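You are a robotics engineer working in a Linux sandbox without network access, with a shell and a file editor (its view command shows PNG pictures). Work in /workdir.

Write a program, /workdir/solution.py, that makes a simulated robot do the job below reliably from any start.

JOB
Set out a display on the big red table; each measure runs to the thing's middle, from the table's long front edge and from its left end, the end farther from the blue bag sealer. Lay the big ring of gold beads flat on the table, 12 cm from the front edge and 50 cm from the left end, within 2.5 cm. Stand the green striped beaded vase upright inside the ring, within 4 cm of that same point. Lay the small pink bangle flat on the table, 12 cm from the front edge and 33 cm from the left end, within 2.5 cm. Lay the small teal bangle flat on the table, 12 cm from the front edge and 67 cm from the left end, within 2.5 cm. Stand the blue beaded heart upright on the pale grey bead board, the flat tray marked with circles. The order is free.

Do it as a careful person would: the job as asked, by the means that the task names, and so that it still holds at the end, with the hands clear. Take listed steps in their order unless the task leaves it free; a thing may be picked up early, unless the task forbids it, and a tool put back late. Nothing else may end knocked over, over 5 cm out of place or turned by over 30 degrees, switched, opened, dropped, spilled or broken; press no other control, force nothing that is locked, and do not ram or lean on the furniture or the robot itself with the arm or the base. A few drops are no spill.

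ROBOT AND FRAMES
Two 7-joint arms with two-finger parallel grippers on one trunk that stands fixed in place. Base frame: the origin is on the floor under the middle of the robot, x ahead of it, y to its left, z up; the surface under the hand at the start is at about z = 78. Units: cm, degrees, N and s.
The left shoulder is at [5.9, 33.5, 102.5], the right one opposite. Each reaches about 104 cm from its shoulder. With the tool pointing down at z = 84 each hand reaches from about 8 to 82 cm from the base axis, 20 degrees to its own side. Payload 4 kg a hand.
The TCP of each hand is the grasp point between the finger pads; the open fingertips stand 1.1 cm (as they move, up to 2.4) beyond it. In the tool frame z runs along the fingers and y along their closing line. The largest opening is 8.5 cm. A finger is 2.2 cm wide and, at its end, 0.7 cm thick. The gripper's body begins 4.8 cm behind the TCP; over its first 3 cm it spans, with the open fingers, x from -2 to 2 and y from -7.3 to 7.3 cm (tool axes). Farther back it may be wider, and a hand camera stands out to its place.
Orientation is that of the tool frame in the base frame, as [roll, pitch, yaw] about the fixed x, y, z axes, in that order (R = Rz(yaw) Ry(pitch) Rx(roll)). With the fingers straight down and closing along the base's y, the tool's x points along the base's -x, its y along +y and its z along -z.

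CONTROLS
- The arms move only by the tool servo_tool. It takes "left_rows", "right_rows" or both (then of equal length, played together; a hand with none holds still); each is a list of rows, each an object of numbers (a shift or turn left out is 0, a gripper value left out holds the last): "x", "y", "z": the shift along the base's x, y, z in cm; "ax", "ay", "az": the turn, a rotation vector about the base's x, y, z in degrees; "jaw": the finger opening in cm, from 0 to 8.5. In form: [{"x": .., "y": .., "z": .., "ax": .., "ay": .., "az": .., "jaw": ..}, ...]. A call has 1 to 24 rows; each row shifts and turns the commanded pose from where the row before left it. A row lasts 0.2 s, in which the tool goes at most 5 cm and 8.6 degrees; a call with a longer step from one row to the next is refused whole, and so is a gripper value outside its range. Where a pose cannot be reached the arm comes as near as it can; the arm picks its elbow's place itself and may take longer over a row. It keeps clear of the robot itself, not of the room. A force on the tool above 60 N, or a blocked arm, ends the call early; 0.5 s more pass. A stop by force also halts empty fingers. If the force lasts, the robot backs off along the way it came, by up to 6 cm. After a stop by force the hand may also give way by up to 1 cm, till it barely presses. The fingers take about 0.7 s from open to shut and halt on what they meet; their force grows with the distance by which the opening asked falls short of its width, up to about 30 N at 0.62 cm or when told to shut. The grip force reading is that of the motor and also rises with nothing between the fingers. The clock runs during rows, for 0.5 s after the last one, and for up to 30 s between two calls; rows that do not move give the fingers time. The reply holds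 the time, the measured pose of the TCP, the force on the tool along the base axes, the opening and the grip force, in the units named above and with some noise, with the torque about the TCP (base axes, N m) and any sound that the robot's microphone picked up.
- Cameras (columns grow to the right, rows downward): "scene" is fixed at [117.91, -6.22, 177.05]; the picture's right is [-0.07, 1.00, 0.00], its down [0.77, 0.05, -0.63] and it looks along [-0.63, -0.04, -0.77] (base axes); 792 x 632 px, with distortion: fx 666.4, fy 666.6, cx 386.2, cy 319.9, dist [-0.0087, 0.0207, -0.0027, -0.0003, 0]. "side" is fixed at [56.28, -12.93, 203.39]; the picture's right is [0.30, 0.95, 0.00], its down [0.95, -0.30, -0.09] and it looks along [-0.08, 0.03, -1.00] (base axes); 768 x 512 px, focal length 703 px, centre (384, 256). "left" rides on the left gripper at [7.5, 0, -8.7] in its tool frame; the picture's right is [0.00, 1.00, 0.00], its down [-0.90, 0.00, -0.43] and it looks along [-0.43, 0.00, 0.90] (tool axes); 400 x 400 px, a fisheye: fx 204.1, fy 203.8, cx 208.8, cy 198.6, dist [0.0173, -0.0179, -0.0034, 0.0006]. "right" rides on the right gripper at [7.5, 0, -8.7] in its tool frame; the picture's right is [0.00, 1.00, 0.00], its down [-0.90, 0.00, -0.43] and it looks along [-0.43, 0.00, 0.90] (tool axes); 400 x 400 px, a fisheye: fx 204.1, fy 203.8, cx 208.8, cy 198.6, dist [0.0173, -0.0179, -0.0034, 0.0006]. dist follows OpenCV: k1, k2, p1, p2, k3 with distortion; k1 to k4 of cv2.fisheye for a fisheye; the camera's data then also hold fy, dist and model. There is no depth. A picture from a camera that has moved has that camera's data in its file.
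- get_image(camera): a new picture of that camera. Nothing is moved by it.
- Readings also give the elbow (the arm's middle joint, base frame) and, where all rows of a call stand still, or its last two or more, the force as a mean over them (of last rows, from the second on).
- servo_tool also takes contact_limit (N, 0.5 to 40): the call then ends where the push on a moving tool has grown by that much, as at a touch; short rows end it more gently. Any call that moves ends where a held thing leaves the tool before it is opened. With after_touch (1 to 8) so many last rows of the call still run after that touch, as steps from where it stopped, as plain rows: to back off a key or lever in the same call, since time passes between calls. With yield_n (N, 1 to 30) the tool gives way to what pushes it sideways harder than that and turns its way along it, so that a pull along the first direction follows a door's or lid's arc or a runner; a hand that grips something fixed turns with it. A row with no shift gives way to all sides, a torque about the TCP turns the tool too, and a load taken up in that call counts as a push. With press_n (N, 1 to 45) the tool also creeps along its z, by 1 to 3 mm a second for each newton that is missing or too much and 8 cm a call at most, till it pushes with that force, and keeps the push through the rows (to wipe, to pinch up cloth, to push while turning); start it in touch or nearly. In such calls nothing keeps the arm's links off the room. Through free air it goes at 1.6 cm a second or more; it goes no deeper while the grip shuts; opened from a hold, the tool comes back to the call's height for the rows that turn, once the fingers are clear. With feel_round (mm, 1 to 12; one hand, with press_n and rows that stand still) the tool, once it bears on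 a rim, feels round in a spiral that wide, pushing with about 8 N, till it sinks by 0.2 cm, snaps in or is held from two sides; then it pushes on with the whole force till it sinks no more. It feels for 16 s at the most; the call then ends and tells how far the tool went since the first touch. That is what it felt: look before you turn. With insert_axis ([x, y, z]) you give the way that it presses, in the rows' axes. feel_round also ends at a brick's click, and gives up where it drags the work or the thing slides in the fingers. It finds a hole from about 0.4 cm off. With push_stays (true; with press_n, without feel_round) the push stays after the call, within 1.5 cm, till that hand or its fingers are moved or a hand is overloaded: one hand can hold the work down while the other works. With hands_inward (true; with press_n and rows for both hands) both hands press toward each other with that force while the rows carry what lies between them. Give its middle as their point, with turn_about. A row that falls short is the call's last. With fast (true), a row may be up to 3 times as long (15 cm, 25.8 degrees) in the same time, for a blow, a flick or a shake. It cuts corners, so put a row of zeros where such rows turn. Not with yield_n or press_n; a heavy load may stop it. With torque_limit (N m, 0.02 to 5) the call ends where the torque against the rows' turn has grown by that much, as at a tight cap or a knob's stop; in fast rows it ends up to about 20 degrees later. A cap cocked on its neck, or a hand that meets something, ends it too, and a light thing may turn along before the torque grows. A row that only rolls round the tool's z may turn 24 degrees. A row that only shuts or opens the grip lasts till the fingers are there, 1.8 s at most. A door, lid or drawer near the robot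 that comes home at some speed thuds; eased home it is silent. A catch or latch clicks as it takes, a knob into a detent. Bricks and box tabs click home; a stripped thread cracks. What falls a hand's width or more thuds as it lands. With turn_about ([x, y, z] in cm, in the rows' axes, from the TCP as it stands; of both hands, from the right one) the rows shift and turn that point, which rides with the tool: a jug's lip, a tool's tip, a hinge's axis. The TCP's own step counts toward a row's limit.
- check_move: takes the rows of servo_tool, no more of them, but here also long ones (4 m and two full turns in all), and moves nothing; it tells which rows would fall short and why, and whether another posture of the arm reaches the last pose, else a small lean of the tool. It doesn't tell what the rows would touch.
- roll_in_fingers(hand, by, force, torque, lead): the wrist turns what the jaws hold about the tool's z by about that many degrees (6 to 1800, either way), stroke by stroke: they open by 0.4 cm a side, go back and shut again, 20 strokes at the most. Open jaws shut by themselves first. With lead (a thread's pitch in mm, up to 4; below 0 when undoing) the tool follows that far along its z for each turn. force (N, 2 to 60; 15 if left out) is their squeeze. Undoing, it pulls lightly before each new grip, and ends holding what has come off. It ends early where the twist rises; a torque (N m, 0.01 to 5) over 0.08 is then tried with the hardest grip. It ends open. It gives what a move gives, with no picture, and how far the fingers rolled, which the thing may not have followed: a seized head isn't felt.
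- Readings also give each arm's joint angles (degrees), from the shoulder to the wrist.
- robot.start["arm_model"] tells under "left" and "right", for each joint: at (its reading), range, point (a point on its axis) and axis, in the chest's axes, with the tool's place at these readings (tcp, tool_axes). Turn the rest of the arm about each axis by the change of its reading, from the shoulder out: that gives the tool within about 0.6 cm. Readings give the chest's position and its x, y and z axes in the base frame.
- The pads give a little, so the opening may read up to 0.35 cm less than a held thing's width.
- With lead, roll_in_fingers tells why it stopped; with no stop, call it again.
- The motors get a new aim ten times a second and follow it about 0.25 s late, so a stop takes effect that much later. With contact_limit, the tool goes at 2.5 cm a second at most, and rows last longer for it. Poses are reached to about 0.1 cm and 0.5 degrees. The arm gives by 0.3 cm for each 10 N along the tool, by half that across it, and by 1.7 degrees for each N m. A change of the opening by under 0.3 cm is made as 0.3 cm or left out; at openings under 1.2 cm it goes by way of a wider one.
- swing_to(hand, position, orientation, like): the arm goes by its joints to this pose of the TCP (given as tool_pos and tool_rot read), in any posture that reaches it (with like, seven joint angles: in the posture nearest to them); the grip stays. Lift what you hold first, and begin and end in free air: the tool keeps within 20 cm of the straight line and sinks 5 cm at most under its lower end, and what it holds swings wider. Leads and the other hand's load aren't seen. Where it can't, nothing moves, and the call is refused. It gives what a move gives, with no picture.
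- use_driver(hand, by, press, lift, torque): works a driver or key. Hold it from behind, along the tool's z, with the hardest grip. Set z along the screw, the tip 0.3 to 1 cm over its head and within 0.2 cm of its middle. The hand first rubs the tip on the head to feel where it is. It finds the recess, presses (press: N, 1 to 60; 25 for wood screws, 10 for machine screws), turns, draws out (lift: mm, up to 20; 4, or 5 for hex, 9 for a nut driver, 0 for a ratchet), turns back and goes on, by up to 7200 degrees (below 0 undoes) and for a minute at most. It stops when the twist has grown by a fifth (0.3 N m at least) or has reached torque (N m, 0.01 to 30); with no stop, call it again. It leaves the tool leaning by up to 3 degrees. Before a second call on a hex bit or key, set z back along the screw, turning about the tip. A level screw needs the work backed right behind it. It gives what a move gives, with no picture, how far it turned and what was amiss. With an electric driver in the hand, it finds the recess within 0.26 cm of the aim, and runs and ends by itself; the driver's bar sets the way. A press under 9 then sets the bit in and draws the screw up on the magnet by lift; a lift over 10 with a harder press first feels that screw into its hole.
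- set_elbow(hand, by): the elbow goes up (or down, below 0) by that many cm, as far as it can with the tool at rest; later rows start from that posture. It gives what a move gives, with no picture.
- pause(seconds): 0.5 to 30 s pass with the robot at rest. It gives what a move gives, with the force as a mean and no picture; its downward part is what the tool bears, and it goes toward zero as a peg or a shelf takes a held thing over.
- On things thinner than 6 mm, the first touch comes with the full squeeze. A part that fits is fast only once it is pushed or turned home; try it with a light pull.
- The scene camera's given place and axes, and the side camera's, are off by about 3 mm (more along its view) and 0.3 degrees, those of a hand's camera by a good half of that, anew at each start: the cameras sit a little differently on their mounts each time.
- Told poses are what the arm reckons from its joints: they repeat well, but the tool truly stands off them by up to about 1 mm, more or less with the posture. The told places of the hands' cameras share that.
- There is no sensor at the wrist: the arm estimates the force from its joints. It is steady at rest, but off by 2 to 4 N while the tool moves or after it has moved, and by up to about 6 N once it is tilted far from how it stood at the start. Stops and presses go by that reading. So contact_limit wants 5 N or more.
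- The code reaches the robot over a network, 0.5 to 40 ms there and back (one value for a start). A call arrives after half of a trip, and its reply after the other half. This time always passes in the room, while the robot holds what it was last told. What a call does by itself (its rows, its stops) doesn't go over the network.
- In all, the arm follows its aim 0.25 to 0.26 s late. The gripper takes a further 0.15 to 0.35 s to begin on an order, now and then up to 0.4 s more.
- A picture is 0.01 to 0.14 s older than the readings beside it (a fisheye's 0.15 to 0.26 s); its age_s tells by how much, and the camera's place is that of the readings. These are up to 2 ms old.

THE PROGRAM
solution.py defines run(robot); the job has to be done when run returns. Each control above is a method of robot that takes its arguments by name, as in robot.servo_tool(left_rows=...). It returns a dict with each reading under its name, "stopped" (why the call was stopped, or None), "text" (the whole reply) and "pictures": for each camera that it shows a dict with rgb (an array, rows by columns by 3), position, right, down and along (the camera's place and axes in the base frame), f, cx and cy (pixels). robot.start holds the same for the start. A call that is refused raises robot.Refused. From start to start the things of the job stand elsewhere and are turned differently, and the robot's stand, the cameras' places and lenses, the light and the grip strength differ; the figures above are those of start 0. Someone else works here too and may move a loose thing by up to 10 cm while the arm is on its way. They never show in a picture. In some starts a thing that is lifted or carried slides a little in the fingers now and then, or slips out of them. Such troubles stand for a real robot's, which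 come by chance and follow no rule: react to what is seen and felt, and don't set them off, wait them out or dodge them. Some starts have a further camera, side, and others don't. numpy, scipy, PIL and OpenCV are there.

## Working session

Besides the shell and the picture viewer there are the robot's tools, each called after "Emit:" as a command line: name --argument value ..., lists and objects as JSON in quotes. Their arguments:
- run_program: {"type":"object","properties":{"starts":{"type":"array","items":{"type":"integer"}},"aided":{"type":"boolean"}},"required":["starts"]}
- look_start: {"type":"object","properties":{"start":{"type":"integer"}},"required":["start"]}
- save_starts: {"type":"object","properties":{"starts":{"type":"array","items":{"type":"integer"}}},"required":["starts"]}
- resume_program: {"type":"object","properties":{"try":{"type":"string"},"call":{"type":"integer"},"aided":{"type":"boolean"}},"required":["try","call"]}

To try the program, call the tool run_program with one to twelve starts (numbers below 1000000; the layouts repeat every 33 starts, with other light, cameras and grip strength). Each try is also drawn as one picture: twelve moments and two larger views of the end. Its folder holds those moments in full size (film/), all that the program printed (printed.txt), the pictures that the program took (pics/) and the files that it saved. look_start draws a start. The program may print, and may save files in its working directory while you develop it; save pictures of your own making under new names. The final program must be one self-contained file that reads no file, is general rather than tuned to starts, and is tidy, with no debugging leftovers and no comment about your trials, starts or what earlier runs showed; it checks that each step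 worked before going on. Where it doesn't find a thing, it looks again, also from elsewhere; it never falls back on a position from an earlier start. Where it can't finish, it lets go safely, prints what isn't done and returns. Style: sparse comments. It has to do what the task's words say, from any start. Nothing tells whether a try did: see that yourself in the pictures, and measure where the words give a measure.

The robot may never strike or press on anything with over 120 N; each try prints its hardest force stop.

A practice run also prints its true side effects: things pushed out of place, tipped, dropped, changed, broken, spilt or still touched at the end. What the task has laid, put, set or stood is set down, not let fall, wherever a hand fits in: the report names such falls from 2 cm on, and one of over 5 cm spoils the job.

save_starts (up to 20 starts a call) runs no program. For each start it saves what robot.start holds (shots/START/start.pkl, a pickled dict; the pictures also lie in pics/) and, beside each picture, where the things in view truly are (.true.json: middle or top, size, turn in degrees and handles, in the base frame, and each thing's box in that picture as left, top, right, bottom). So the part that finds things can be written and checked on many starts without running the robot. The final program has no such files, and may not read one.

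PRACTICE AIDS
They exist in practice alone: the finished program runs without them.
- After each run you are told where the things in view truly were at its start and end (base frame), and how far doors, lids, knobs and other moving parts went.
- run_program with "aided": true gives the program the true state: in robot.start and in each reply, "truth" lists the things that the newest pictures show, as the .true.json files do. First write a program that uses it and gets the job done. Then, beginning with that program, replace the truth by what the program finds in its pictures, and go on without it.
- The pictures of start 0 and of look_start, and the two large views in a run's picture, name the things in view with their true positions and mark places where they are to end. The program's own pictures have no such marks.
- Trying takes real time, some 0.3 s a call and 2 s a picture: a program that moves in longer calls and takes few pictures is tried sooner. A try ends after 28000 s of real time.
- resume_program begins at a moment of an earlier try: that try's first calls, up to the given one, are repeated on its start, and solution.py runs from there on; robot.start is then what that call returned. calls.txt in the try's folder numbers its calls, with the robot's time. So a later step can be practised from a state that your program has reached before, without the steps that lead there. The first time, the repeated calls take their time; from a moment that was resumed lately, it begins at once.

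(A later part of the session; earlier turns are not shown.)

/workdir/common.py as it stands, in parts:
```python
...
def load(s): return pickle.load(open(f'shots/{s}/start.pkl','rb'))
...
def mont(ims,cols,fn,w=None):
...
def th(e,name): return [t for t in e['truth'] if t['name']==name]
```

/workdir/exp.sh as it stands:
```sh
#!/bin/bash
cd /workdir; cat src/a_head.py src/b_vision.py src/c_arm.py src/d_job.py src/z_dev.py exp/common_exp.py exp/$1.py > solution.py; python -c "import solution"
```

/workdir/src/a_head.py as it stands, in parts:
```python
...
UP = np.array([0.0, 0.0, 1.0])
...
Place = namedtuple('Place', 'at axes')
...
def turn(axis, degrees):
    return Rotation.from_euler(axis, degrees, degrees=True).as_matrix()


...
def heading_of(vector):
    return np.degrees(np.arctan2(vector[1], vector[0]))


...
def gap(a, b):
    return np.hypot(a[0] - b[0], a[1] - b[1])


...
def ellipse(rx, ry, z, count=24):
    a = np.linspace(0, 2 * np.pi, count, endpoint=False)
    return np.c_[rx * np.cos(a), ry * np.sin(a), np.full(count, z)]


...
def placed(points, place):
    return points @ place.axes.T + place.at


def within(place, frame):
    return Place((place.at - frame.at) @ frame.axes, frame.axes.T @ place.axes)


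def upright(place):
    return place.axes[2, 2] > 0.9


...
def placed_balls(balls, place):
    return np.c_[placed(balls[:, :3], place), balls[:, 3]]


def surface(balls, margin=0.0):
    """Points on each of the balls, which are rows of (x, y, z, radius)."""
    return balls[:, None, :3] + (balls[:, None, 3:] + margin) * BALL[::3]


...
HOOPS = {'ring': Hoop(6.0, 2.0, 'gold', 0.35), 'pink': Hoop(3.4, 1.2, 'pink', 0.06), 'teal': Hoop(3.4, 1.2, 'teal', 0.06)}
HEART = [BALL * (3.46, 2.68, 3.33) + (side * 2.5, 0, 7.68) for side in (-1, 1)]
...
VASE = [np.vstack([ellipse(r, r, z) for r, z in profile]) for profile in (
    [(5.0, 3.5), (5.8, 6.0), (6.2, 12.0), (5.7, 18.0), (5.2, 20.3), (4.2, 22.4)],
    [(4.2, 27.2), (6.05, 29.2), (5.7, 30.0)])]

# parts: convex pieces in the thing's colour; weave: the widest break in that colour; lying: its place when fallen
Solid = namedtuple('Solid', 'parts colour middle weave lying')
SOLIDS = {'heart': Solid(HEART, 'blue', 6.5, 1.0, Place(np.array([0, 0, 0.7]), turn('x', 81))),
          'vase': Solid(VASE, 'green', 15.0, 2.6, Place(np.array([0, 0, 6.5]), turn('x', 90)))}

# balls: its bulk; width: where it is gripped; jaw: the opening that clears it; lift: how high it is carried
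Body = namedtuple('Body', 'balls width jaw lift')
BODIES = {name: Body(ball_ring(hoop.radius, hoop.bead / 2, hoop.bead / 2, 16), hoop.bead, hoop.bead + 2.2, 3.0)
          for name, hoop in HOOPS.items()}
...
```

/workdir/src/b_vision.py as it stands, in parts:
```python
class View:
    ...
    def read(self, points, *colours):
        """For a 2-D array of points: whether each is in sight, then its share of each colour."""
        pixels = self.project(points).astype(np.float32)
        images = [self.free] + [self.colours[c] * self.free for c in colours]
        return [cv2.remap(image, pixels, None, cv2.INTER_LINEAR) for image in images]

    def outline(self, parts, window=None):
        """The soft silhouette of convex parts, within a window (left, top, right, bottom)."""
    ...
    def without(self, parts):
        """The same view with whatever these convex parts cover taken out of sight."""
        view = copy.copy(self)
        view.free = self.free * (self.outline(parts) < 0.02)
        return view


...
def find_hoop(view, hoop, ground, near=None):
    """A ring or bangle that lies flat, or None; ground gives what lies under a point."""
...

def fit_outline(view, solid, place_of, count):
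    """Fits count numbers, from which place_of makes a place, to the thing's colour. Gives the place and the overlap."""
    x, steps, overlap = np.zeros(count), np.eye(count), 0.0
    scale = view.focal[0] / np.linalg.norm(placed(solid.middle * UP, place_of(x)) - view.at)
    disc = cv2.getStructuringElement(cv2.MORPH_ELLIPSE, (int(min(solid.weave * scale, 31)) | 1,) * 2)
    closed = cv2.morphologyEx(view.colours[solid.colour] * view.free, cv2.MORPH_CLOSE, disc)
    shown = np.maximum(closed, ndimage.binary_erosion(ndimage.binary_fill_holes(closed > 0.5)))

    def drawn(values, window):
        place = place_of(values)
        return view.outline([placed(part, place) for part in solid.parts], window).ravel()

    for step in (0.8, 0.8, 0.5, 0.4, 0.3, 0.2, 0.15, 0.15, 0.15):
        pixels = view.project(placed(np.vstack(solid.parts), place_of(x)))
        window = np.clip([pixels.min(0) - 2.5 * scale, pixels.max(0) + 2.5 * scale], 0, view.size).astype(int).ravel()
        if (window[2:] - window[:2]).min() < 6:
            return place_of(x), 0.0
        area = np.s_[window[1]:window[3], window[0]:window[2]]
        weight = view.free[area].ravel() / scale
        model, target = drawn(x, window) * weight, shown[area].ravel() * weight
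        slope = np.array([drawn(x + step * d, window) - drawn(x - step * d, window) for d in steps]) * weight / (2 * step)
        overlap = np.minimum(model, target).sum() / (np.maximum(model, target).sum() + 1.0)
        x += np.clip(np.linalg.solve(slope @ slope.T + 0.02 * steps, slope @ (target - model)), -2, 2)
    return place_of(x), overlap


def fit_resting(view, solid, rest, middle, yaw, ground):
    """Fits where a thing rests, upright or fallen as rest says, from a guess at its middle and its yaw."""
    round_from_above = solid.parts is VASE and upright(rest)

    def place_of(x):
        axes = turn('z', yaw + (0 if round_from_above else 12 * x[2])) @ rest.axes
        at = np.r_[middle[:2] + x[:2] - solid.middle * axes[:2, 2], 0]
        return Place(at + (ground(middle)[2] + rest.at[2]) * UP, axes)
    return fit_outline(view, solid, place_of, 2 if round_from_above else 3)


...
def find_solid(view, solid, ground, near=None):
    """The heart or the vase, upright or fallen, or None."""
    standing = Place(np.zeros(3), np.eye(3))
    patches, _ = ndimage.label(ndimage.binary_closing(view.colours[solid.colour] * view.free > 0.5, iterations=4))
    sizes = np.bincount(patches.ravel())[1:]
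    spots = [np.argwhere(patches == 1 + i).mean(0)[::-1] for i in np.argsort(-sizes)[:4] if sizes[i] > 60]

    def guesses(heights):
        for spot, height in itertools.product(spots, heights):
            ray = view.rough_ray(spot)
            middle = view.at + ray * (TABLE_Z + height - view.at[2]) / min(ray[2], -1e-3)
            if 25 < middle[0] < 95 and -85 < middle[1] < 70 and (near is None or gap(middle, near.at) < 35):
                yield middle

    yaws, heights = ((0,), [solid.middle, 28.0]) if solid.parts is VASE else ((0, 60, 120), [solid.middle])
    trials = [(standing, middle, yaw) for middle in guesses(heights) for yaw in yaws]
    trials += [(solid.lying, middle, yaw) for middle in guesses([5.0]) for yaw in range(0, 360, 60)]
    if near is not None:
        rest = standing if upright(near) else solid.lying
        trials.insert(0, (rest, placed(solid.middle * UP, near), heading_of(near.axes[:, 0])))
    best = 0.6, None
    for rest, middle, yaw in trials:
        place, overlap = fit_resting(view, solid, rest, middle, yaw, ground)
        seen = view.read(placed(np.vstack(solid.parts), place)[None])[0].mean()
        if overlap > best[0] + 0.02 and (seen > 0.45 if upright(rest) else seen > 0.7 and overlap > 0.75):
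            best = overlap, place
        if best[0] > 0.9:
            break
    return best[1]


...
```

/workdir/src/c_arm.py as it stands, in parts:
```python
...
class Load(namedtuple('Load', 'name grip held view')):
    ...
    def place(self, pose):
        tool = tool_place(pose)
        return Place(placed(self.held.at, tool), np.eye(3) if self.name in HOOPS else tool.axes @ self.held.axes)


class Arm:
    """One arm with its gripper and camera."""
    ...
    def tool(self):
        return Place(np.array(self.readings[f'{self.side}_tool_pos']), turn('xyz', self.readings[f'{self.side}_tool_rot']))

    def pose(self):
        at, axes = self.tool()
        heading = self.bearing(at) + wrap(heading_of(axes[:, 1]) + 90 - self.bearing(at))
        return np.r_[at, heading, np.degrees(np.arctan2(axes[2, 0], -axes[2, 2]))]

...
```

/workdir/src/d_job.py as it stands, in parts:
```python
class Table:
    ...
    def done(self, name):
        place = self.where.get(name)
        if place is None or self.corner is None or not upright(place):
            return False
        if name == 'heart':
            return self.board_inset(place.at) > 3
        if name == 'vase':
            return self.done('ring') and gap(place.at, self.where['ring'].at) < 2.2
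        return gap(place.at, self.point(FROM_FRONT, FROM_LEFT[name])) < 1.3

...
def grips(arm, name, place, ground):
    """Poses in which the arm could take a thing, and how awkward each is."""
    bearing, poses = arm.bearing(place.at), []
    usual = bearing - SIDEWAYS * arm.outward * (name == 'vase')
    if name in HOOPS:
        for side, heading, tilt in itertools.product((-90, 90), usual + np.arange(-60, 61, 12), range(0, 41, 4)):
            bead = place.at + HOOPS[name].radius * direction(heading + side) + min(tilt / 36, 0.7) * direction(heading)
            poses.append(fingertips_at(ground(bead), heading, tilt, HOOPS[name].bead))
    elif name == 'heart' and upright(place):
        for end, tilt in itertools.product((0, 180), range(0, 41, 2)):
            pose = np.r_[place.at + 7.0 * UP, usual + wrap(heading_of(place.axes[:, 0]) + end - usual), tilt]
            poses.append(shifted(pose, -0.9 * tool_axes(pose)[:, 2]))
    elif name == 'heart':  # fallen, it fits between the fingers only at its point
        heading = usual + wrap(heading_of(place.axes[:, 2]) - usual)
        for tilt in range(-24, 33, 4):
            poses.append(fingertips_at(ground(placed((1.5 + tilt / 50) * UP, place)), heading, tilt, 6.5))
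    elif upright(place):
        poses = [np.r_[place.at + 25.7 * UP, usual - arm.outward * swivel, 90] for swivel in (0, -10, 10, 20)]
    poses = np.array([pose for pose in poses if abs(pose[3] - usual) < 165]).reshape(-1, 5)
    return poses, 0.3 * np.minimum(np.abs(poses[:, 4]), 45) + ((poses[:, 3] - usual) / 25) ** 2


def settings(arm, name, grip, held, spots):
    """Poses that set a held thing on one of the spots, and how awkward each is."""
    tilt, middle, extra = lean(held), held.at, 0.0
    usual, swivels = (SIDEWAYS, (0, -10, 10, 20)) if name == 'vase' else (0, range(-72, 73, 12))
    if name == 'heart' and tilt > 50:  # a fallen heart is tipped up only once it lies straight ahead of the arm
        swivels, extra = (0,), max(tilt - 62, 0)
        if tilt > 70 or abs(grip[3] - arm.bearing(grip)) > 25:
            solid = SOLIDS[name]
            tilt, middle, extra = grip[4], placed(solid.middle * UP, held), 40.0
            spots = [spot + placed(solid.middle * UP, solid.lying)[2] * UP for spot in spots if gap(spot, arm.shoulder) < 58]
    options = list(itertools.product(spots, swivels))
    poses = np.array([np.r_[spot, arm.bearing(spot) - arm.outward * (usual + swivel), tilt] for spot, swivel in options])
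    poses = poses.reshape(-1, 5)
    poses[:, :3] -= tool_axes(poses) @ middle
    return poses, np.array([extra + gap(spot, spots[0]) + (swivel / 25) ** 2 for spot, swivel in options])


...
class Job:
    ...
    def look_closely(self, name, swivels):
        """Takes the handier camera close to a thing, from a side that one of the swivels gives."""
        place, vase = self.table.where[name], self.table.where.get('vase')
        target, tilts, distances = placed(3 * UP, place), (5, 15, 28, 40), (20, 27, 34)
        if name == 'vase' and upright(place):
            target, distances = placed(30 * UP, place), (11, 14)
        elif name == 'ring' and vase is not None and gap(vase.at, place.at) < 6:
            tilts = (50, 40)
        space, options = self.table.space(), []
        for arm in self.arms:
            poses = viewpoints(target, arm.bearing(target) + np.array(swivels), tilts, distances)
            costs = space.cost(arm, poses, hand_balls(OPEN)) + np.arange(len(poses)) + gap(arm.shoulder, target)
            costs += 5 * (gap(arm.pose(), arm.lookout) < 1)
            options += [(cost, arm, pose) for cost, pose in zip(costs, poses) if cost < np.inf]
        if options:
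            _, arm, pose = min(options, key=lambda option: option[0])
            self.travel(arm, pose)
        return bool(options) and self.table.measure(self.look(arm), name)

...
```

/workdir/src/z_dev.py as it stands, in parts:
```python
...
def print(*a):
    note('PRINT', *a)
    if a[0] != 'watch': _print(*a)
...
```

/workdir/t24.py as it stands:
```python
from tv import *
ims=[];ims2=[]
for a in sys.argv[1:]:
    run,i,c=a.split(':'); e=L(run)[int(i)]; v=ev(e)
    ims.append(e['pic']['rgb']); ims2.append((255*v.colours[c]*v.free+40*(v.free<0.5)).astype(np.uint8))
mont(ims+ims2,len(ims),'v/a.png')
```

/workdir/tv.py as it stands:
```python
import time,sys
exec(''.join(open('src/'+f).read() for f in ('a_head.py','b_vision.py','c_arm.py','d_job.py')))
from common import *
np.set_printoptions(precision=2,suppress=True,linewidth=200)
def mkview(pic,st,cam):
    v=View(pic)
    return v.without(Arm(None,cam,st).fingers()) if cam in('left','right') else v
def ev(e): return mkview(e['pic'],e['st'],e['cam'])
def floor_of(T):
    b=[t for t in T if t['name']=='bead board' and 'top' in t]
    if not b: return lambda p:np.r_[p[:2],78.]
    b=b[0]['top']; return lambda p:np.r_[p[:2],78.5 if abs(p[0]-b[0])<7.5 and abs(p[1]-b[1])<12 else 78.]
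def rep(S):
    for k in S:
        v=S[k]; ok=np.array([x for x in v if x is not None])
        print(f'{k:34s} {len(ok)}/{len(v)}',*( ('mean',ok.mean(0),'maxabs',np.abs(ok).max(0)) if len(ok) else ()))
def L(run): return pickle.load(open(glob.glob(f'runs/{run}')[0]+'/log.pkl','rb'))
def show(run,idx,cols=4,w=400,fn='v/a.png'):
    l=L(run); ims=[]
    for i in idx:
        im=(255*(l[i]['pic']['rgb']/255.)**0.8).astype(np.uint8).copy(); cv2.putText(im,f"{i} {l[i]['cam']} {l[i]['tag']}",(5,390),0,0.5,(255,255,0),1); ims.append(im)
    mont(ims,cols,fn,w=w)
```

```bash
cd /workdir && cat > t29.py <<'E'
from tv import *
C={n[-5:]:(g,e) for n,g,e in pickle.load(open('v/held.pkl','rb'))}
ims=[]
for k in ('53:37','50:37','44:38','72:37'):
    g,e=C[k]; t0=th(g,'beaded heart')[0]
    T0,T1=(Arm(None,x['cam'],x['st']).tool() for x in (g,e))
    yaw=heading_of(T0.axes[:,1])+90
    held=within(Place(np.array(t0['centre'])-(0,0,5.45),turn('z',yaw)),T0); held=Place(held.at*(1,0,1),held.axes)
    for x,T in ((g,T0),(e,T1)):
        v=ev(x); sh=(np.array(th(x,'beaded heart')[0]['centre'])-T.at)@T.axes-(np.array(t0['centre'])-T0.at)@T0.axes
        P=Place(placed(held.at+sh*(1,0,1),T),T.axes@held.axes)
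        o=v.outline([placed(p,P) for p in HEART])
        im=cv2.resize((255*(x['pic']['rgb']/255.)**0.5).astype(np.uint8),None,fx=2,fy=2); m=cv2.resize(np.dstack([255*v.colours['blue']*v.free+90*(1-v.free)]*3).astype(np.uint8),None,fx=2,fy=2)
        cs=cv2.findContours((cv2.resize(o,None,fx=2,fy=2)>0.5).astype(np.uint8),cv2.RETR_LIST,cv2.CHAIN_APPROX_NONE)[0]
        for a in (im,m): cv2.drawContours(a,cs,-1,(0,255,0),1); ims.append(a[240:680,260:560])
mont(ims,8,'v/a.png',w=200*1+40)
E
python3 t29.py
```

```text
(no output)
```

View /workdir/v/a.png

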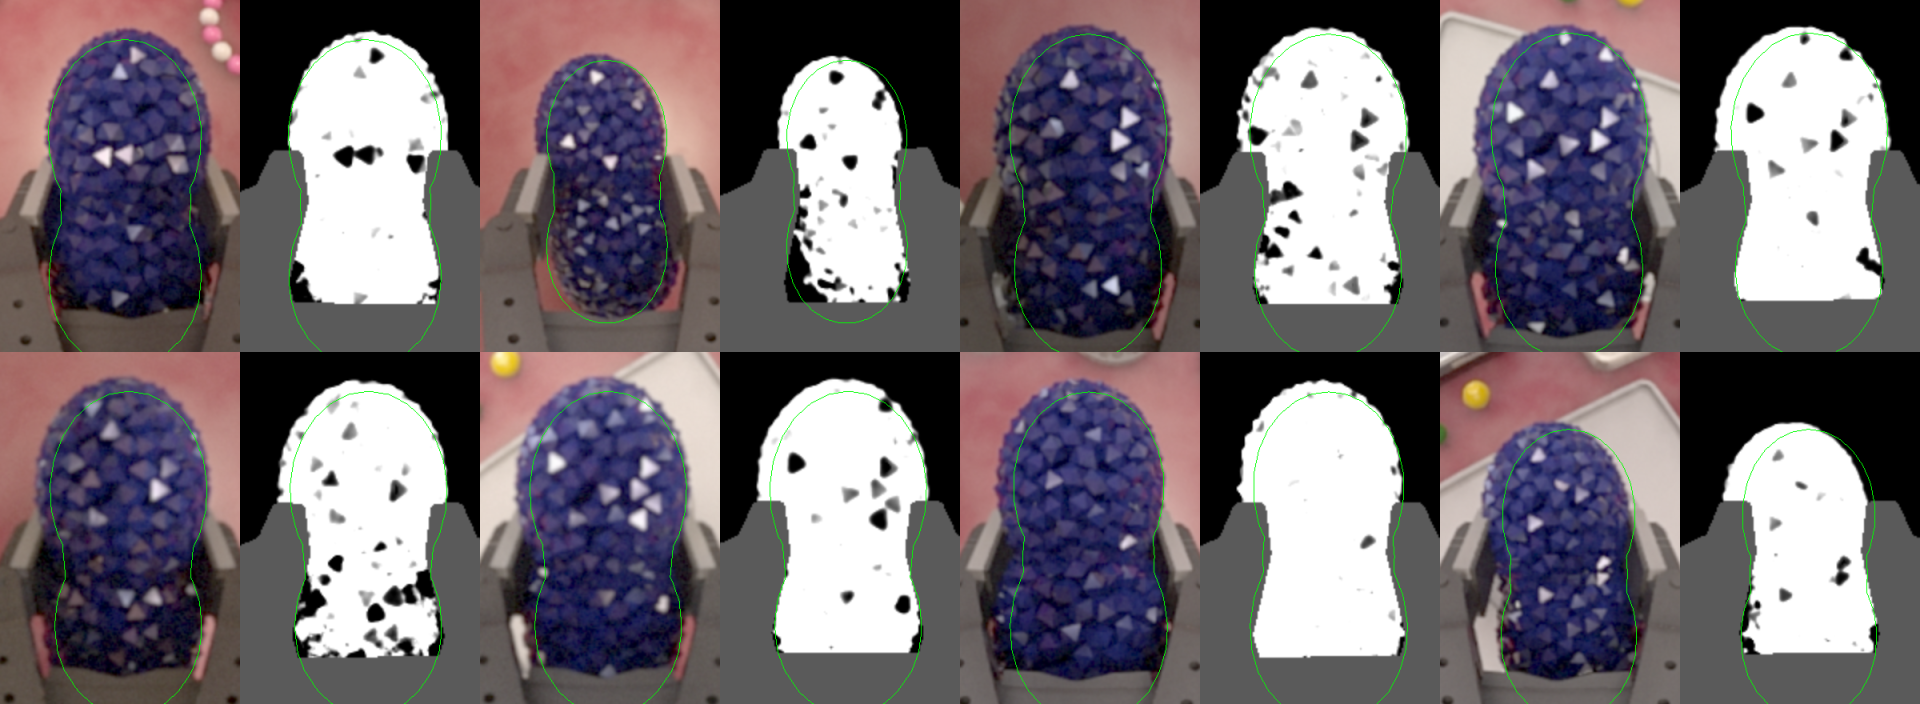

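```bash
cd /workdir && python3 events.py runs/014_start69 | grep vase | cut -c1-200; awk '/PLAN vase/{c++} c==1' runs/014_start69/out.txt | grep -v "find \(heart\|board\|pink\|teal\)" | cut -c1-150 | sed -n 14,62p; echo; grep -B4 -A2 "REFUSED" runs/014_start65/out.txt | cut -c1-170; echo;  awk '/PLAN vase/{c++} c==1' runs/014_start72/out.txt | cut -c1-150 | head -22; grep -h " o 7\.[2-9]" runs/012*/out.txt | cut -c1-70 | head -8
```

```text
102 314.4 inspect>follow l striped beaded vase [52.3  1.  93.4] -> [53.6  1.2 93.5] yaw -121.0 -139.0 tilt 1 3 tcp [ 46.5   4.9 100.4] [ 51.4   7.7 100.5] o 8.51 rel [-0.4 -1.5 -0. ]
103 319.2 inspect>search>follow l striped beaded vase [53.6  1.2 93.5] -> [53.3  1.8 93.4] yaw -139.0 -140.0 tilt 3 0 tcp [ 51.4   7.7 100.5] [ 46.   30.1 119.1] o 8.51 rel [-3.1 29.7 19.2]
166 servo r t=261 [ 56.31 -59.54 103.71  27.7   90.12] o 7.04 F [-2.3, 0.3, 0.5] q [-60, 48, 2, 102, 88, -90, -30] take 
167 pic 51 right take
168 servo r t=263 [ 56.34 -59.52 107.19  27.8   89.92] o 7.04 F [-2.8, 1.0, -4.8] q [-60, 43, 1, 102, 88, -90, -35] take 
170 servo r t=265 [ 56.36 -59.54 108.42  27.8   89.92] o 7.04 F [-3.6, -0.4, -4.0] q [-60, 42, 1, 101, 88, -90, -37] put>follow 
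171 servo r t=270 [ 54.14 -29.28 108.41  59.7   90.1 ] o 7.04 F [-3.4, -0.8, -3.9] q [-41, 37, -8, 115, 96, -88, -28] put>follow 
172 servo r t=275 [ 51.99   0.95 108.39  91.7   90.  ] o 7.04 F [-2.1, -0.3, -4.3] q [-10, 44, -21, 100, 96, -76, -37] put>follow 
173 servo r t=277 [ 51.97   0.94 107.2   92.2   90.  ] o 7.04 F [-2.5, -1.4, -3.4] q [-10, 46, -20, 100, 96, -76, -36] put>follow 
174 pic 52 right put>watch
PRINT watch [-0.05  0.06 -0.15] 0.15265993523524912
175 pic 53 left put>watch
     find ring None
     find ring None
177 servo r t=278 [ 51.91   1.08 107.29  91.7   90.37] o 7.04 F [-1.9, 0.6, -2.9] q [-10, 46, -21, 101, 96, -76, -35] put>follow 
178 servo r t=281 [ 51.91   1.   103.71  91.6   90.39] o 7.04 F [-3.2, -0.1, -2.9] q [-9, 50, -20, 102, 96, -76, -30] put stopped in row 10 (right han
179 servo r t=282 [ 51.91   0.99 103.71  91.7   90.39] o 7.81 F [-2.6, -0.1, 0.0] q [-9, 50, -20, 102, 96, -76, -30] put>release 
180 servo r t=283 [ 51.91   0.99 103.71  91.7   90.39] o 8.47 F [-2.7, 0.0, 0.0] q [-9, 50, -20, 102, 96, -76, -30] put>release 
181 servo r t=286 [ 52.32 -11.98 103.71  91.7   90.39] o 8.47 F [-2.3, 0.5, 0.3] q [-22, 50, -16, 99, 108, -88, -34] put>release 
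183 servo r t=289 [ 44.06 -32.04 121.01  57.    90.1 ] o 8.47 F [-3.1, 0.8, 0.8] q [-54, 15, -5, 120, 102, -101, -44] inspect>change_posture>follow 
184 swing r t=300 [ 44.   -31.95 120.95   2.19   8.2 ] o 8.47 F [-0.8, 0.3, -0.4] q [0, 4, -2, 73, 0, 95, 1] inspect>change_posture 
186 servo r t=303 [ 47.07  -2.61 118.55  37.     5.1 ] o 8.47 F [-1.4, 0.4, -0.3] q [29, 27, -16, 47, 8, 102, -4] inspect>follow 
187 pic 54 right inspect
     find vase (array([51.94,  1.19, 78.  ]), '64', 'up')
189 servo r t=306 [ 46.06 -29.99 118.97  -0.05   9.7 ] o 8.47 F [-1.0, 2.6, 0.0] q [2, 6, -2, 75, 1, 90, -5] survey>follow 
190 pic 55 left survey
191 pic 56 right survey
     find vase None
     find vase (array([38.48, 35.47, 84.5 ]), '76', 'LYING')
     find ring None
     find ring None
192 pic 57 scene survey
193 pic 58 side survey
195 servo l t=311 [ 46.46   4.93 100.43 -35.2    5.  ] o 8.51 F [-0.8, -0.4, 0.3] q [20, 25, -22, 84, 10, 68, -8] inspect>follow 
196 pic 59 left inspect
     find ring None
198 servo l t=314 [ 51.4    7.68 100.49 -85.18   5.2 ] o 8.51 F [-1.0, -0.3, -0.2] q [7, 32, -33, 76, 14, 73, 46] inspect>follow 
199 pic 60 left inspect
     find ring None
201 servo l t=319 [ 45.99  30.05 119.07  -0.17   9.8 ] o 8.51 F [-1.3, -1.9, -1.4] q [-9, 6, -15, 75, 2, 90, -6] inspect>search>follow 
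203 servo r t=322 [ 58.52 -14.33 120.02  20.05  28.  ] o 8.47 F [-1.9, -0.5, 0.1] q [12, 14, -10, 69, 3, 69, -2] inspect>search>follow 
204 pic 61 right inspect>search
     find ring None
206 servo r t=324 [ 45.98 -29.98 118.98  -0.17  10.1 ] o 8.47 F [-0.2, 0.9, -0.3] q [3, 5, -3, 76, 2, 89, -5] inspect>search>follow 
208 servo l t=327 [ 58.55  14.31 120.02 -19.46  27.9 ] o 8.51 F [-1.9, -1.0, -0.4] q [4, 15, -22, 68, 9, 70, -6] inspect>search>follow 
209 pic 62 left inspect>search
     find ring None
211 servo l t=330 [ 46.02  30.01 118.97  -0.34  10.1 ] o 8.51 F [-0.3, -1.3, -0.7] q [-8, 6, -14, 75, 2, 89, -6] inspect>search>follow 
213 servo r t=332 [ 46.49 -55.16 120.06 -27.67   9.8 ] o 8.47 F [-0.7, 2.8, 0.7] q [-20, 14, 14, 63, -4, 94, 4] inspect>search>follow 
214 pic 63 right inspect>search
     find ring None

166 servo r t=256 [ 52.45   6.39 103.93  95.5   89.51] o 7.8 F [0.0, -2.5, -1.2] q [-9, 55, -32, 94, 102, -66, -37] put>release 
167 servo r t=258 [ 52.45   6.38 103.93  95.5   89.5 ] o 8.49 F [0.0, -2.5, -1.2] q [-9, 55, -32, 94, 102, -66, -37] put>release 
168 servo r t=260 [ 53.64  -6.62 103.9   95.4   89.51] o 8.49 F [0.9, -1.7, -1.7] q [-21, 54, -27, 93, 112, -79, -40] put>release 
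170 servo r t=264 [ 44.01 -32.04 121.02  57.3   89.94] o 8.49 F [0.7, -2.1, -0.1] q [-64, 16, -17, 120, 104, -97, -45] inspect>change_posture>follow 
171 swing_to REFUSED it found no way there; nothing moved
PRINT it found no way there; nothing moved
173 servo r t=265 [ 44.07 -31.95 120.99  57.4   89.94] o 8.49 F [0.5, -3.2, 0.2] q [-64, 16, -18, 120, 104, -97, -45] survey>change_posture>follow 

   PLAN vase ('right', array([ 54.72, -39.45, 103.7 ,  48.06,  90.  ])) 0.0s
149 servo r t=214 [ 43.97 -12.03 121.    29.14   7.9 ] o 8.5 F [-0.7, -1.2, -0.7] q [41, 12, 18, 64, -5, 97, 4] take>change_posture>follow 
150 swing r t=225 [ 44.   -12.03 120.98  84.4   90.04] o 8.5 F [-4.9, -4.7, 2.2] q [-17, 18, -1, 114, 97, -97, -47] take>change_posture 
152 servo r t=229 [ 46.04 -49.09 115.73  48.    90.  ] o 8.5 F [-4.9, -1.6, 0.4] q [-63, 31, 1, 105, 106, -105, -42] take>follow 
153 pic 45 right take>aim
     find vase None
PRINT the vase has gone from under the hand
155 servo r t=233 [ 43.96 -11.99 121.01  84.2   90.09] o 8.5 F [-4.6, -5.6, -1.1] q [-31, 20, -19, 114, 99, -91, -47] survey>change_posture>follow 
156 swing r t=243 [ 44.   -11.98 121.    29.19   8.1 ] o 8.5 F [-0.9, -3.3, -1.0] q [26, 12, -4, 63, 1, 97, 0] survey>change_posture 
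158 servo r t=246 [ 46.02 -30.   118.98   0.35  10.1 ] o 8.5 F [-2.1, -1.7, -2.4] q [11, 5, 8, 76, 0, 89, -3] survey>follow 
159 pic 46 left survey
160 pic 47 right survey
     find vase (array([ 54.73, -39.55,  78.  ]), '0', 'up')
     find heart (array([81.43, -9.2 , 78.5 ]), '-24', 'up')
     find board (array([ 83., -10.,  78.]), '90', 'up')
     find ring (array([52.18,  2.07, 78.  ]), '0', 'up')
     find pink (array([52.66, 19.08, 78.  ]), '0', 'up')
     find teal (array([ 52.3 , -15.16,  78.  ]), '0', 'up')
161 pic 48 scene survey
162 pic 49 side survey
164 servo r t=248 [ 48.86 -38.77 118.5   -7.12   4.7 ] o 8.5 F [-2.5, -4.2, -0.7] q [5, 14, 18, 66, -4, 96, 5] inspect>follow 
165 pic 50 right inspect
88 servo l t=186 [ 45.34  33.49  80.3  -24.42 -24.1 ] o 7.24 F [-1.1, 
102 servo l t=212 [ 57.98 -44.58  79.45 -56.1   57.  ] o 7.84 F [-0.4,
208 servo r t=390 [ 51.41   9.87 103.76  98.9   89.92] o 7.76 F [-2.8,
```

```bash
cd /workdir && python3 t24.py 014_start69:55:green 014_start69:56:green 014_start69:53:gold 014_start72:45:green
```

```text
(no output)
```

View /workdir/v/a.png

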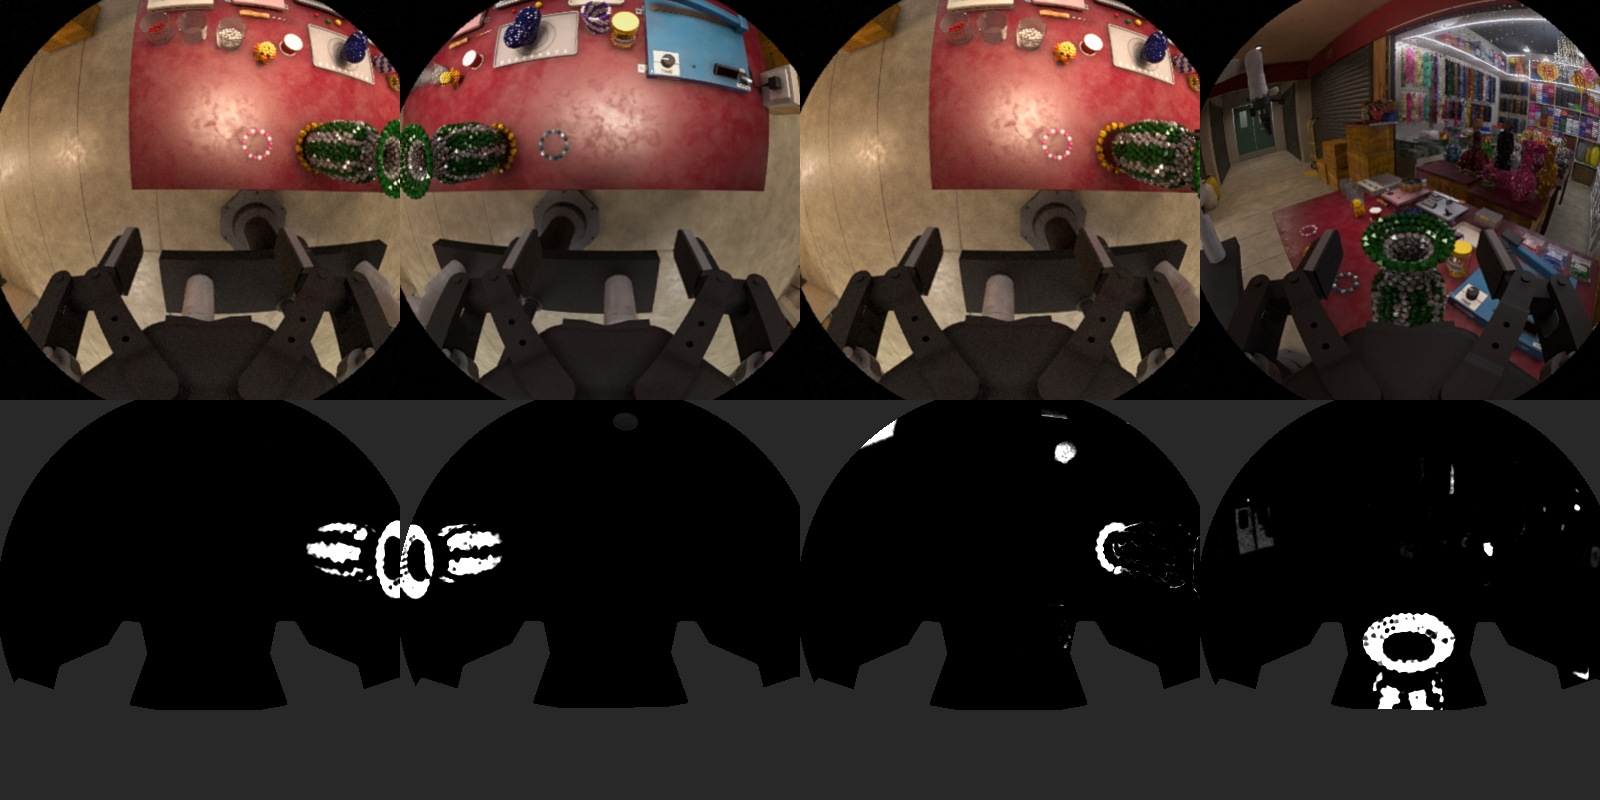

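```bash
cd /workdir && cat > t30.py <<'E'
import tv
from tv import *
from collections import defaultdict
from multiprocessing import Pool
def one(d):
    R=[]; seenpose=set()
    for i,e in enumerate(pickle.load(open(d+'/log.pkl','rb'))):
        if e['cam'] not in('left','right'): continue
        t=th(e,'striped beaded vase')
        if not t or t[0]['centre'][2]>93.6 or e['tag'] in('take','put>watch'): continue
        c=np.array(t[0]['centre']); key=(e['cam'],tuple(np.round(e['pic']['position'])),tuple(c.round()))
        if key in seenpose: continue
        seenpose.add(key); v=ev(e); P=Place(c-(0,0,15.4),np.eye(3)); s=SOLIDS['vase']
        seen=v.read(placed(np.vstack(s.parts),P)[None])[0].mean()
        if seen<0.4: continue
        ch=np.hypot(*(v.at-c)[:2]); lev=Arm(None,e['cam'],e['st']).pose()[4]>70
        if not lev and e['tag']=='take>aim': continue
        kind=('level high' if v.at[2]>118 else 'level low') if lev else 'above' if ch<14 else 'oblique'
        p,o=fit_resting(v,s,Place(np.zeros(3),np.eye(3)),c+(0.7,-0.7,0),0,lambda p:np.r_[p[:2],78.])
        err=(p.at-P.at)[:2]
        if lev: err=err@Arm(None,e['cam'],e['st']).tool().axes[:2,[2,1]]
        R.append((kind,d[-2:],i,seen,o,err))
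    return R
if __name__=='__main__':
    with Pool(2) as P: R=sum(P.map(one,[d for p in sys.argv[1].split(',') for d in sorted(glob.glob('runs/'+p+'*'))],1),[])
    for k in sorted({r[0] for r in R}):
        r=sorted([x for x in R if x[0]==k],key=lambda x:x[4]); E=np.array([x[5] for x in r])
        print(f'{k:10s}',len(r),'overlap',np.percentile([x[4] for x in r],[0,5,25,50]),'err mean',E.mean(0),'sd',E.std(0),'max',np.abs(E).max(0),[(x[1],x[2]) for x in r[:3]])
E
export OMP_NUM_THREADS=1 OPENBLAS_NUM_THREADS=1; time python3 t30.py 008,013,014
```

```text
above      79 overlap [0.47 0.75 0.96 0.97] err mean [0.05 0.03] sd [0.17 0.17] max [0.84 0.65] [('69', 59), ('69', 60), ('69', 62)]
level high 31 overlap [0.77 0.79 0.82 0.93] err mean [ 0.11 -0.05] sd [0.22 0.14] max [0.68 0.44] [('70', 45), ('60', 45), ('51', 45)]
level low  60 overlap [0.69 0.7  0.72 0.76] err mean [ 0.48 -0.03] sd [0.37 0.16] max [1.35 0.48] [('40', 47), ('45', 57), ('60', 47)]
oblique    99 overlap [0.38 0.52 0.6  0.69] err mean [ 0.05 -0.01] sd [0.29 1.16] max [1.52 7.7 ] [('69', 64), ('41', 52), ('44', 52)]
real	0m14.156s
user	0m24.882s
sys	0m2.256s
```

```bash
cd /workdir && python3 - <<'E'
s=open('src/b_vision.py').read()
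s=s.replace('''def fit_outline(view, solid, place_of, count):''','''def filled(colour, weave):
    """A colour's image with the hollows of each patch, and the breaks between patches up to a width, filled in."""
    hulls = np.zeros(colour.shape, np.uint8)
    for patch in cv2.findContours((colour > 0.5).astype(np.uint8), cv2.RETR_EXTERNAL, cv2.CHAIN_APPROX_SIMPLE)[0]:
        cv2.fillConvexPoly(hulls, cv2.convexHull(patch), 1)
    disc = cv2.getStructuringElement(cv2.MORPH_ELLIPSE, (int(min(weave, 41)) | 1,) * 2)
    return cv2.morphologyEx(np.maximum(colour, cv2.erode(hulls, None)), cv2.MORPH_CLOSE, disc)


def fit_outline(view, solid, place_of, count):''')
a=s.index("    disc = cv2.getStructuringElement(cv2.MORPH_ELLIPSE, (int(min(solid.weave"); b=s.index("\n    def drawn")
s=s[:a]+"    shown = filled(view.colours[solid.colour] * view.free, solid.weave * scale)\n"+s[b:]
open('src/b_vision.py','w').write(s)
E
export OMP_NUM_THREADS=1 OPENBLAS_NUM_THREADS=1; for w in 2.6 3.6 4.6; do sed -i "s/'green', 15.0, [0-9.]*,/'green', 15.0, $w,/" src/a_head.py; echo $w; python3 t30.py 008,013,014; done
```

```text
2.6
above      79 overlap [0.48 0.94 0.96 0.97] err mean [0.05 0.03] sd [0.16 0.17] max [0.78 0.65] [('69', 59), ('69', 60), ('58', 44)]
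level high 31 overlap [0.78 0.8  0.81 0.82] err mean [ 0.11 -0.05] sd [0.22 0.14] max [0.66 0.44] [('70', 45), ('63', 45), ('64', 45)]
level low  60 overlap [0.71 0.72 0.75 0.77] err mean [ 0.48 -0.04] sd [0.37 0.16] max [1.34 0.48] [('70', 47), ('61', 105), ('61', 50)]
oblique    99 overlap [0.39 0.6  0.7  0.78] err mean [0.05 0.  ] sd [0.29 1.16] max [1.6  7.83] [('69', 64), ('69', 63), ('71', 74)]
3.6
above      79 overlap [0.48 0.94 0.96 0.97] err mean [0.05 0.03] sd [0.16 0.17] max [0.77 0.65] [('69', 59), ('69', 60), ('58', 44)]
level high 31 overlap [0.82 0.83 0.84 0.85] err mean [ 0.09 -0.05] sd [0.22 0.14] max [0.66 0.42] [('70', 45), ('51', 45), ('71', 59)]
level low  60 overlap [0.71 0.73 0.75 0.78] err mean [ 0.46 -0.03] sd [0.37 0.16] max [1.28 0.48] [('70', 47), ('61', 105), ('60', 47)]
oblique    99 overlap [0.62 0.72 0.77 0.83] err mean [0.05 0.02] sd [0.27 1.01] max [1.43 6.16] [('71', 75), ('69', 64), ('59', 54)]
4.6
above      79 overlap [0.48 0.94 0.96 0.97] err mean [0.05 0.03] sd [0.16 0.17] max [0.77 0.65] [('69', 59), ('69', 60), ('58', 44)]
level high 31 overlap [0.93 0.93 0.94 0.94] err mean [ 0.05 -0.05] sd [0.22 0.14] max [0.64 0.41] [('63', 45), ('64', 45), ('68', 45)]
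level low  60 overlap [0.72 0.73 0.76 0.79] err mean [ 0.42 -0.03] sd [0.38 0.16] max [1.26 0.46] [('70', 47), ('58', 47), ('61', 105)]
oblique    99 overlap [0.65 0.79 0.87 0.91] err mean [0.05 0.04] sd [0.26 0.92] max [1.3  4.87] [('71', 75), ('69', 64), ('69', 63)]
```

```bash
cd /workdir && python3 - <<'E'
s=open('src/b_vision.py').read()
s=s.replace('''    """The heart or the vase, upright or fallen, or None."""''','''    """The upright vase, or the heart upright or fallen, or None."""''')
s=s.replace("""    yaws, heights = ((0,), [solid.middle, 28.0]) if solid.parts is VASE else ((0, 60, 120), [solid.middle])
    trials = [(standing, middle, yaw) for middle in guesses(heights) for yaw in yaws]
    trials += [(solid.lying, middle, yaw) for middle in guesses([5.0]) for yaw in range(0, 360, 60)]
    if near is not None:
        rest = standing if upright(near) else solid.lying
        trials.insert(0, (rest, placed(solid.middle * UP, near), heading_of(near.axes[:, 0])))
""","""    if solid.parts is VASE:
        trials = [(STANDING, middle, 0) for middle in guesses([solid.middle, 28.0])]
    else:
        trials = [(STANDING, middle, yaw) for middle in guesses([solid.middle]) for yaw in (0, 60, 120)]
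        trials += [(FALLEN_HEART, middle, yaw) for middle in guesses([5.0]) for yaw in range(0, 360, 60)]
    if near is not None:
        rest = STANDING if upright(near) else FALLEN_HEART
        trials.insert(0, (rest, placed(solid.middle * UP, near), heading_of(near.axes[:, 0])))
""")
s=s.replace("    standing = Place(np.zeros(3), np.eye(3))\n","")
s=s.replace("solid.parts is VASE and upright(rest)","solid.parts is VASE")
s=s.replace("seen > 0.45 if upright(rest)","seen > 0.35 if upright(rest)")
open('src/b_vision.py','w').write(s)
s=open('src/a_head.py').read()
a=s.index("# parts: convex pieces"); b=s.index("# balls: its bulk")
s=s[:a]+"""STANDING = Place(np.zeros(3), np.eye(3))
FALLEN_HEART = Place(0.7 * UP, turn('x', 81))

# parts: convex pieces in the thing's colour; middle: its height; weave: the widest break in that colour
Solid = namedtuple('Solid', 'parts colour middle weave')
SOLIDS = {'heart': Solid(HEART, 'blue', 6.5, 1.0), 'vase': Solid(VASE, 'green', 15.0, 4.6)}

"""+s[b:]
open('src/a_head.py','w').write(s)
s=open('src/d_job.py').read()
s=s.replace("solid.lying","FALLEN_HEART").replace("    elif upright(place):\n        poses = [np.r_[place.at + 25.7","    else:\n        poses = [np.r_[place.at + 25.7").replace("if name == 'vase' and upright(place):","if name == 'vase':")
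open('src/d_job.py','w').write(s)
E
cat > t31.py <<'E'
# find_solid evaluation: python3 t31.py runs name
import tv
from tv import *
from collections import defaultdict
from multiprocessing import Pool
name=sys.argv[2]; N={'vase':('striped beaded vase',15.4),'heart':('beaded heart',5.45)}[name]
def one(d):
    R=[]; seenpose=set(); last=None
    for i,e in enumerate(pickle.load(open(d+'/log.pkl','rb'))):
        if e['cam'] not in('left','right'): continue
        t=th(e,N[0]); last=t[0] if t else last
        if last is None or e['tag'] in('take','put>watch','let_go>put>watch') or last['tilt']>2: continue
        c=np.array(last['centre']); key=(e['cam'],tuple(np.round(e['pic']['position'])),tuple(c.round()))
        if key in seenpose: continue
        seenpose.add(key); v=ev(e); P=Place(c-(0,0,N[1]),turn('z',last['yaw'])); s=SOLIDS[name]
        seen=v.read(placed(np.vstack(s.parts),P)[None])[0].mean()
        ch=np.hypot(*(v.at-c)[:2]); lev=Arm(None,e['cam'],e['st']).pose()[4]>70
        if e['tag']=='take>aim' and gap(Arm(None,e['cam'],e['st']).pose(),c)>(15 if name=='vase' else 3): continue
        kind=e['tag'].split('>')[-1]+(' above' if ch<14 and not lev else '')
        for near in (0,1):
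            if near==0 and kind[:3] not in('sur','sea'): continue
            p=find_solid(v,s,floor_of(e['truth']),Place(P.at+(0.5,-0.5,0),P.axes) if near else None)
            R.append((kind+(' near' if near else ''),d[-2:],i,seen,None if p is None else np.r_[(p.at-P.at)[:2],(heading_of(p.axes[:,0])-last['yaw']+90)%180-90 if name=='heart' else 0] if upright(p) else np.full(3,99.)))
    return R
if __name__=='__main__':
    with Pool(2) as P: R=sum(P.map(one,[d for p in sys.argv[1].split(',') for d in sorted(glob.glob('runs/'+p+'*'))],1),[])
    for k in sorted({r[0] for r in R}):
        r=[x for x in R if x[0]==k]; f=[x for x in r if x[4] is not None]; bad=[x for x in f if np.hypot(*x[4][:2])>2.2]; E=np.array([x[4] for x in f if np.hypot(*x[4][:2])<=2.2])
        if len(E): print(f'{k:20s}',len(f),'/',len(r),'sd',E.std(0),'max',np.abs(E).max(0),'miss',[(x[1],x[2],'%.2f'%x[3]) for x in r if x[4] is None and x[3]>0.5][:5],'BAD',len(bad),[(x[1],x[2],'%.2f'%x[3],x[4][:2].round().tolist()) for x in bad][:4])
E
export OMP_NUM_THREADS=1 OPENBLAS_NUM_THREADS=1; time python3 t31.py 008,013,014 vase; time python3 t31.py 008,013,014 heart
```

```text
aim near             91 / 91 sd [0.31 0.28 0.  ] max [0.97 0.97 0.  ] miss [] BAD 0 []
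inspect above near   61 / 62 sd [0.15 0.14 0.  ] max [0.35 0.37 0.  ] miss [('69', 59, '0.74')] BAD 0 []
inspect near         29 / 307 sd [0.34 0.54 0.  ] max [1.16 1.51 0.  ] miss [] BAD 3 [('58', 26, '0.32', [3.0, 3.0]), ('63', 4, '0.33', [1.0, 3.0]), ('71', 26, '0.34', [2.0, 1.0])]
search               11 / 31 sd [0.4  0.92 0.  ] max [0.96 2.13 0.  ] miss [] BAD 2 [('61', 6, '0.48', [1.0, -4.0]), ('69', 64, '0.55', [0.0, -3.0])]
search above         8 / 8 sd [0.1  0.06 0.  ] max [0.18 0.24 0.  ] miss [] BAD 0 []
search above near    8 / 8 sd [0.1  0.06 0.  ] max [0.18 0.24 0.  ] miss [] BAD 0 []
search near          11 / 31 sd [0.43 0.42 0.  ] max [1.12 1.04 0.  ] miss [] BAD 4 [('61', 6, '0.48', [1.0, -4.0]), ('69', 63, '0.70', [0.0, 2.0]), ('69', 64, '0.55', [0.0, -5.0]), ('71', 74, '0.48', [-1.0, 2.0])]
survey               84 / 114 sd [0.18 0.55 0.  ] max [0.47 1.34 0.  ] miss [] BAD 0 []
survey above         8 / 8 sd [0.09 0.21 0.  ] max [0.22 0.37 0.  ] miss [] BAD 0 []
survey above near    8 / 8 sd [0.08 0.19 0.  ] max [0.21 0.33 0.  ] miss [] BAD 0 []
survey near          84 / 114 sd [0.18 0.55 0.  ] max [0.47 1.33 0.  ] miss [] BAD 0 []
aim above near       99 / 99 sd [0.14 0.21 0.51] max [0.53 0.5  1.2 ] miss [] BAD 0 []
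inspect above near   74 / 74 sd [0.15 0.16 0.47] max [0.45 0.41 1.64] miss [] BAD 0 []
inspect near         102 / 287 sd [0.38 0.42 9.18] max [ 1.49  1.61 69.41] miss [] BAD 9 [('41', 8, '1.00', [99.0, 99.0]), ('41', 44, '1.00', [99.0, 99.0]), ('46', 8, '1.00', [99.0, 99.0]), ('48', 8, '0.90', [2.0, 3.0])]
search               29 / 35 sd [0.16 0.43 4.39] max [ 0.5   0.99 11.62] miss [] BAD 5 [('54', 112, '1.00', [99.0, 99.0]), ('69', 2, '1.00', [99.0, 99.0]), ('69', 4, '0.63', [1.0, 4.0]), ('69', 63, '1.00', [99.0, 99.0])]
search above         1 / 1 sd [0. 0. 0.] max [0.14 0.21 0.56] miss [] BAD 0 []
search above near    1 / 1 sd [0. 0. 0.] max [0.13 0.2  0.54] miss [] BAD 0 []
search near          29 / 35 sd [0.17 0.44 4.5 ] max [ 0.52  1.01 12.75] miss [] BAD 5 [('54', 112, '1.00', [99.0, 99.0]), ('69', 2, '1.00', [99.0, 99.0]), ('69', 4, '0.63', [1.0, 4.0]), ('69', 63, '1.00', [99.0, 99.0])]
survey               83 / 97 sd [0.31 0.56 4.74] max [ 1.11  2.06 27.49] miss [('44', 1, '0.53'), ('67', 1, '0.52')] BAD 10 [('41', 1, '0.60', [1.0, 3.0]), ('45', 1, '0.63', [0.0, 4.0]), ('53', 1, '0.63', [1.0, 3.0]), ('58', 1, '0.86', [1.0, 5.0])]
survey above         25 / 25 sd [0.17 0.18 0.7 ] max [0.56 0.46 1.8 ] miss [] BAD 0 []
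survey above near    25 / 25 sd [0.17 0.18 0.67] max [0.56 0.46 1.71] miss [] BAD 0 []
survey near          83 / 97 sd [0.3  0.59 3.54] max [ 1.07  2.08 12.69] miss [('44', 1, '0.53'), ('67', 1, '0.52')] BAD 9 [('41', 1, '0.60', [0.0, 3.0]), ('45', 1, '0.63', [0.0, 4.0]), ('58', 1, '0.86', [0.0, 4.0]), ('59', 1, '0.80', [0.0, 2.0])]
real	0m31.818s
user	1m1.598s
sys	0m1.066s

real	0m40.185s
user	1m17.171s
sys	0m1.494s
```

```bash
cd /workdir && cat > t32.py <<'E'
import tv
from tv import *
from multiprocessing import Pool
def one(d):
    R=[]
    for i,e in enumerate(pickle.load(open(d+'/log.pkl','rb'))):
        if e['cam'] not in('left','right'): continue
        t,r=th(e,'striped beaded vase'),th(e,'bead ring')
        if not t or not r or gap(t[0]['centre'],r[0]['centre'])>3 or e['tag'] not in ('survey','put>watch'): continue
        if 6<e['st'][e['cam']+'_opening']<8: continue
        v=ev(e); c=np.array(r[0]['centre']); V=Place(np.array(t[0]['centre'])-(0,0,15.4)+np.r_[np.random.randn(2)*0.2,0],np.eye(3)); o=[]
        for parts in ([placed(p,V) for p in VASE],list(surface(placed_balls(BODIES['vase'].balls,V))),[placed(np.vstack([VASE[0],ellipse(3.8,3.8,0)]),V),placed(VASE[1],V)]):
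            p=find_hoop(v.without(parts),HOOPS['ring'],lambda p:np.r_[p[:2],78.],Place(c+(0.3,-0.3,-1),np.eye(3)))
            o.append(np.nan if p is None else gap(p.at,c))
        R.append((e['tag'],d[-2:],i,o))
    return R
if __name__=='__main__':
    with Pool(2) as P: R=sum(P.map(one,[d for p in sys.argv[1].split(',') for d in sorted(glob.glob('runs/'+p+'*'))],1),[])
    for k in ('survey','put>watch'):
        E=np.array([r[3] for r in R if r[0]==k]); print(k,len(E),'found',(~np.isnan(E)).sum(0),'mean',np.nanmean(E,0),'max',np.nanmax(E,0),[(r[1],r[2]) for r in R if r[0]==k and np.isnan(r[3][2])])
E
python3 t32.py 008,013,014
```

```text
survey 74 found [74 74 74] mean [0.33 0.33 0.27] max [0.75 0.76 0.74] []
put>watch 32 found [29 29 30] mean [0.24 0.24 0.24] max [0.64 0.64 0.64] [('53', 61), ('54', 124)]
```

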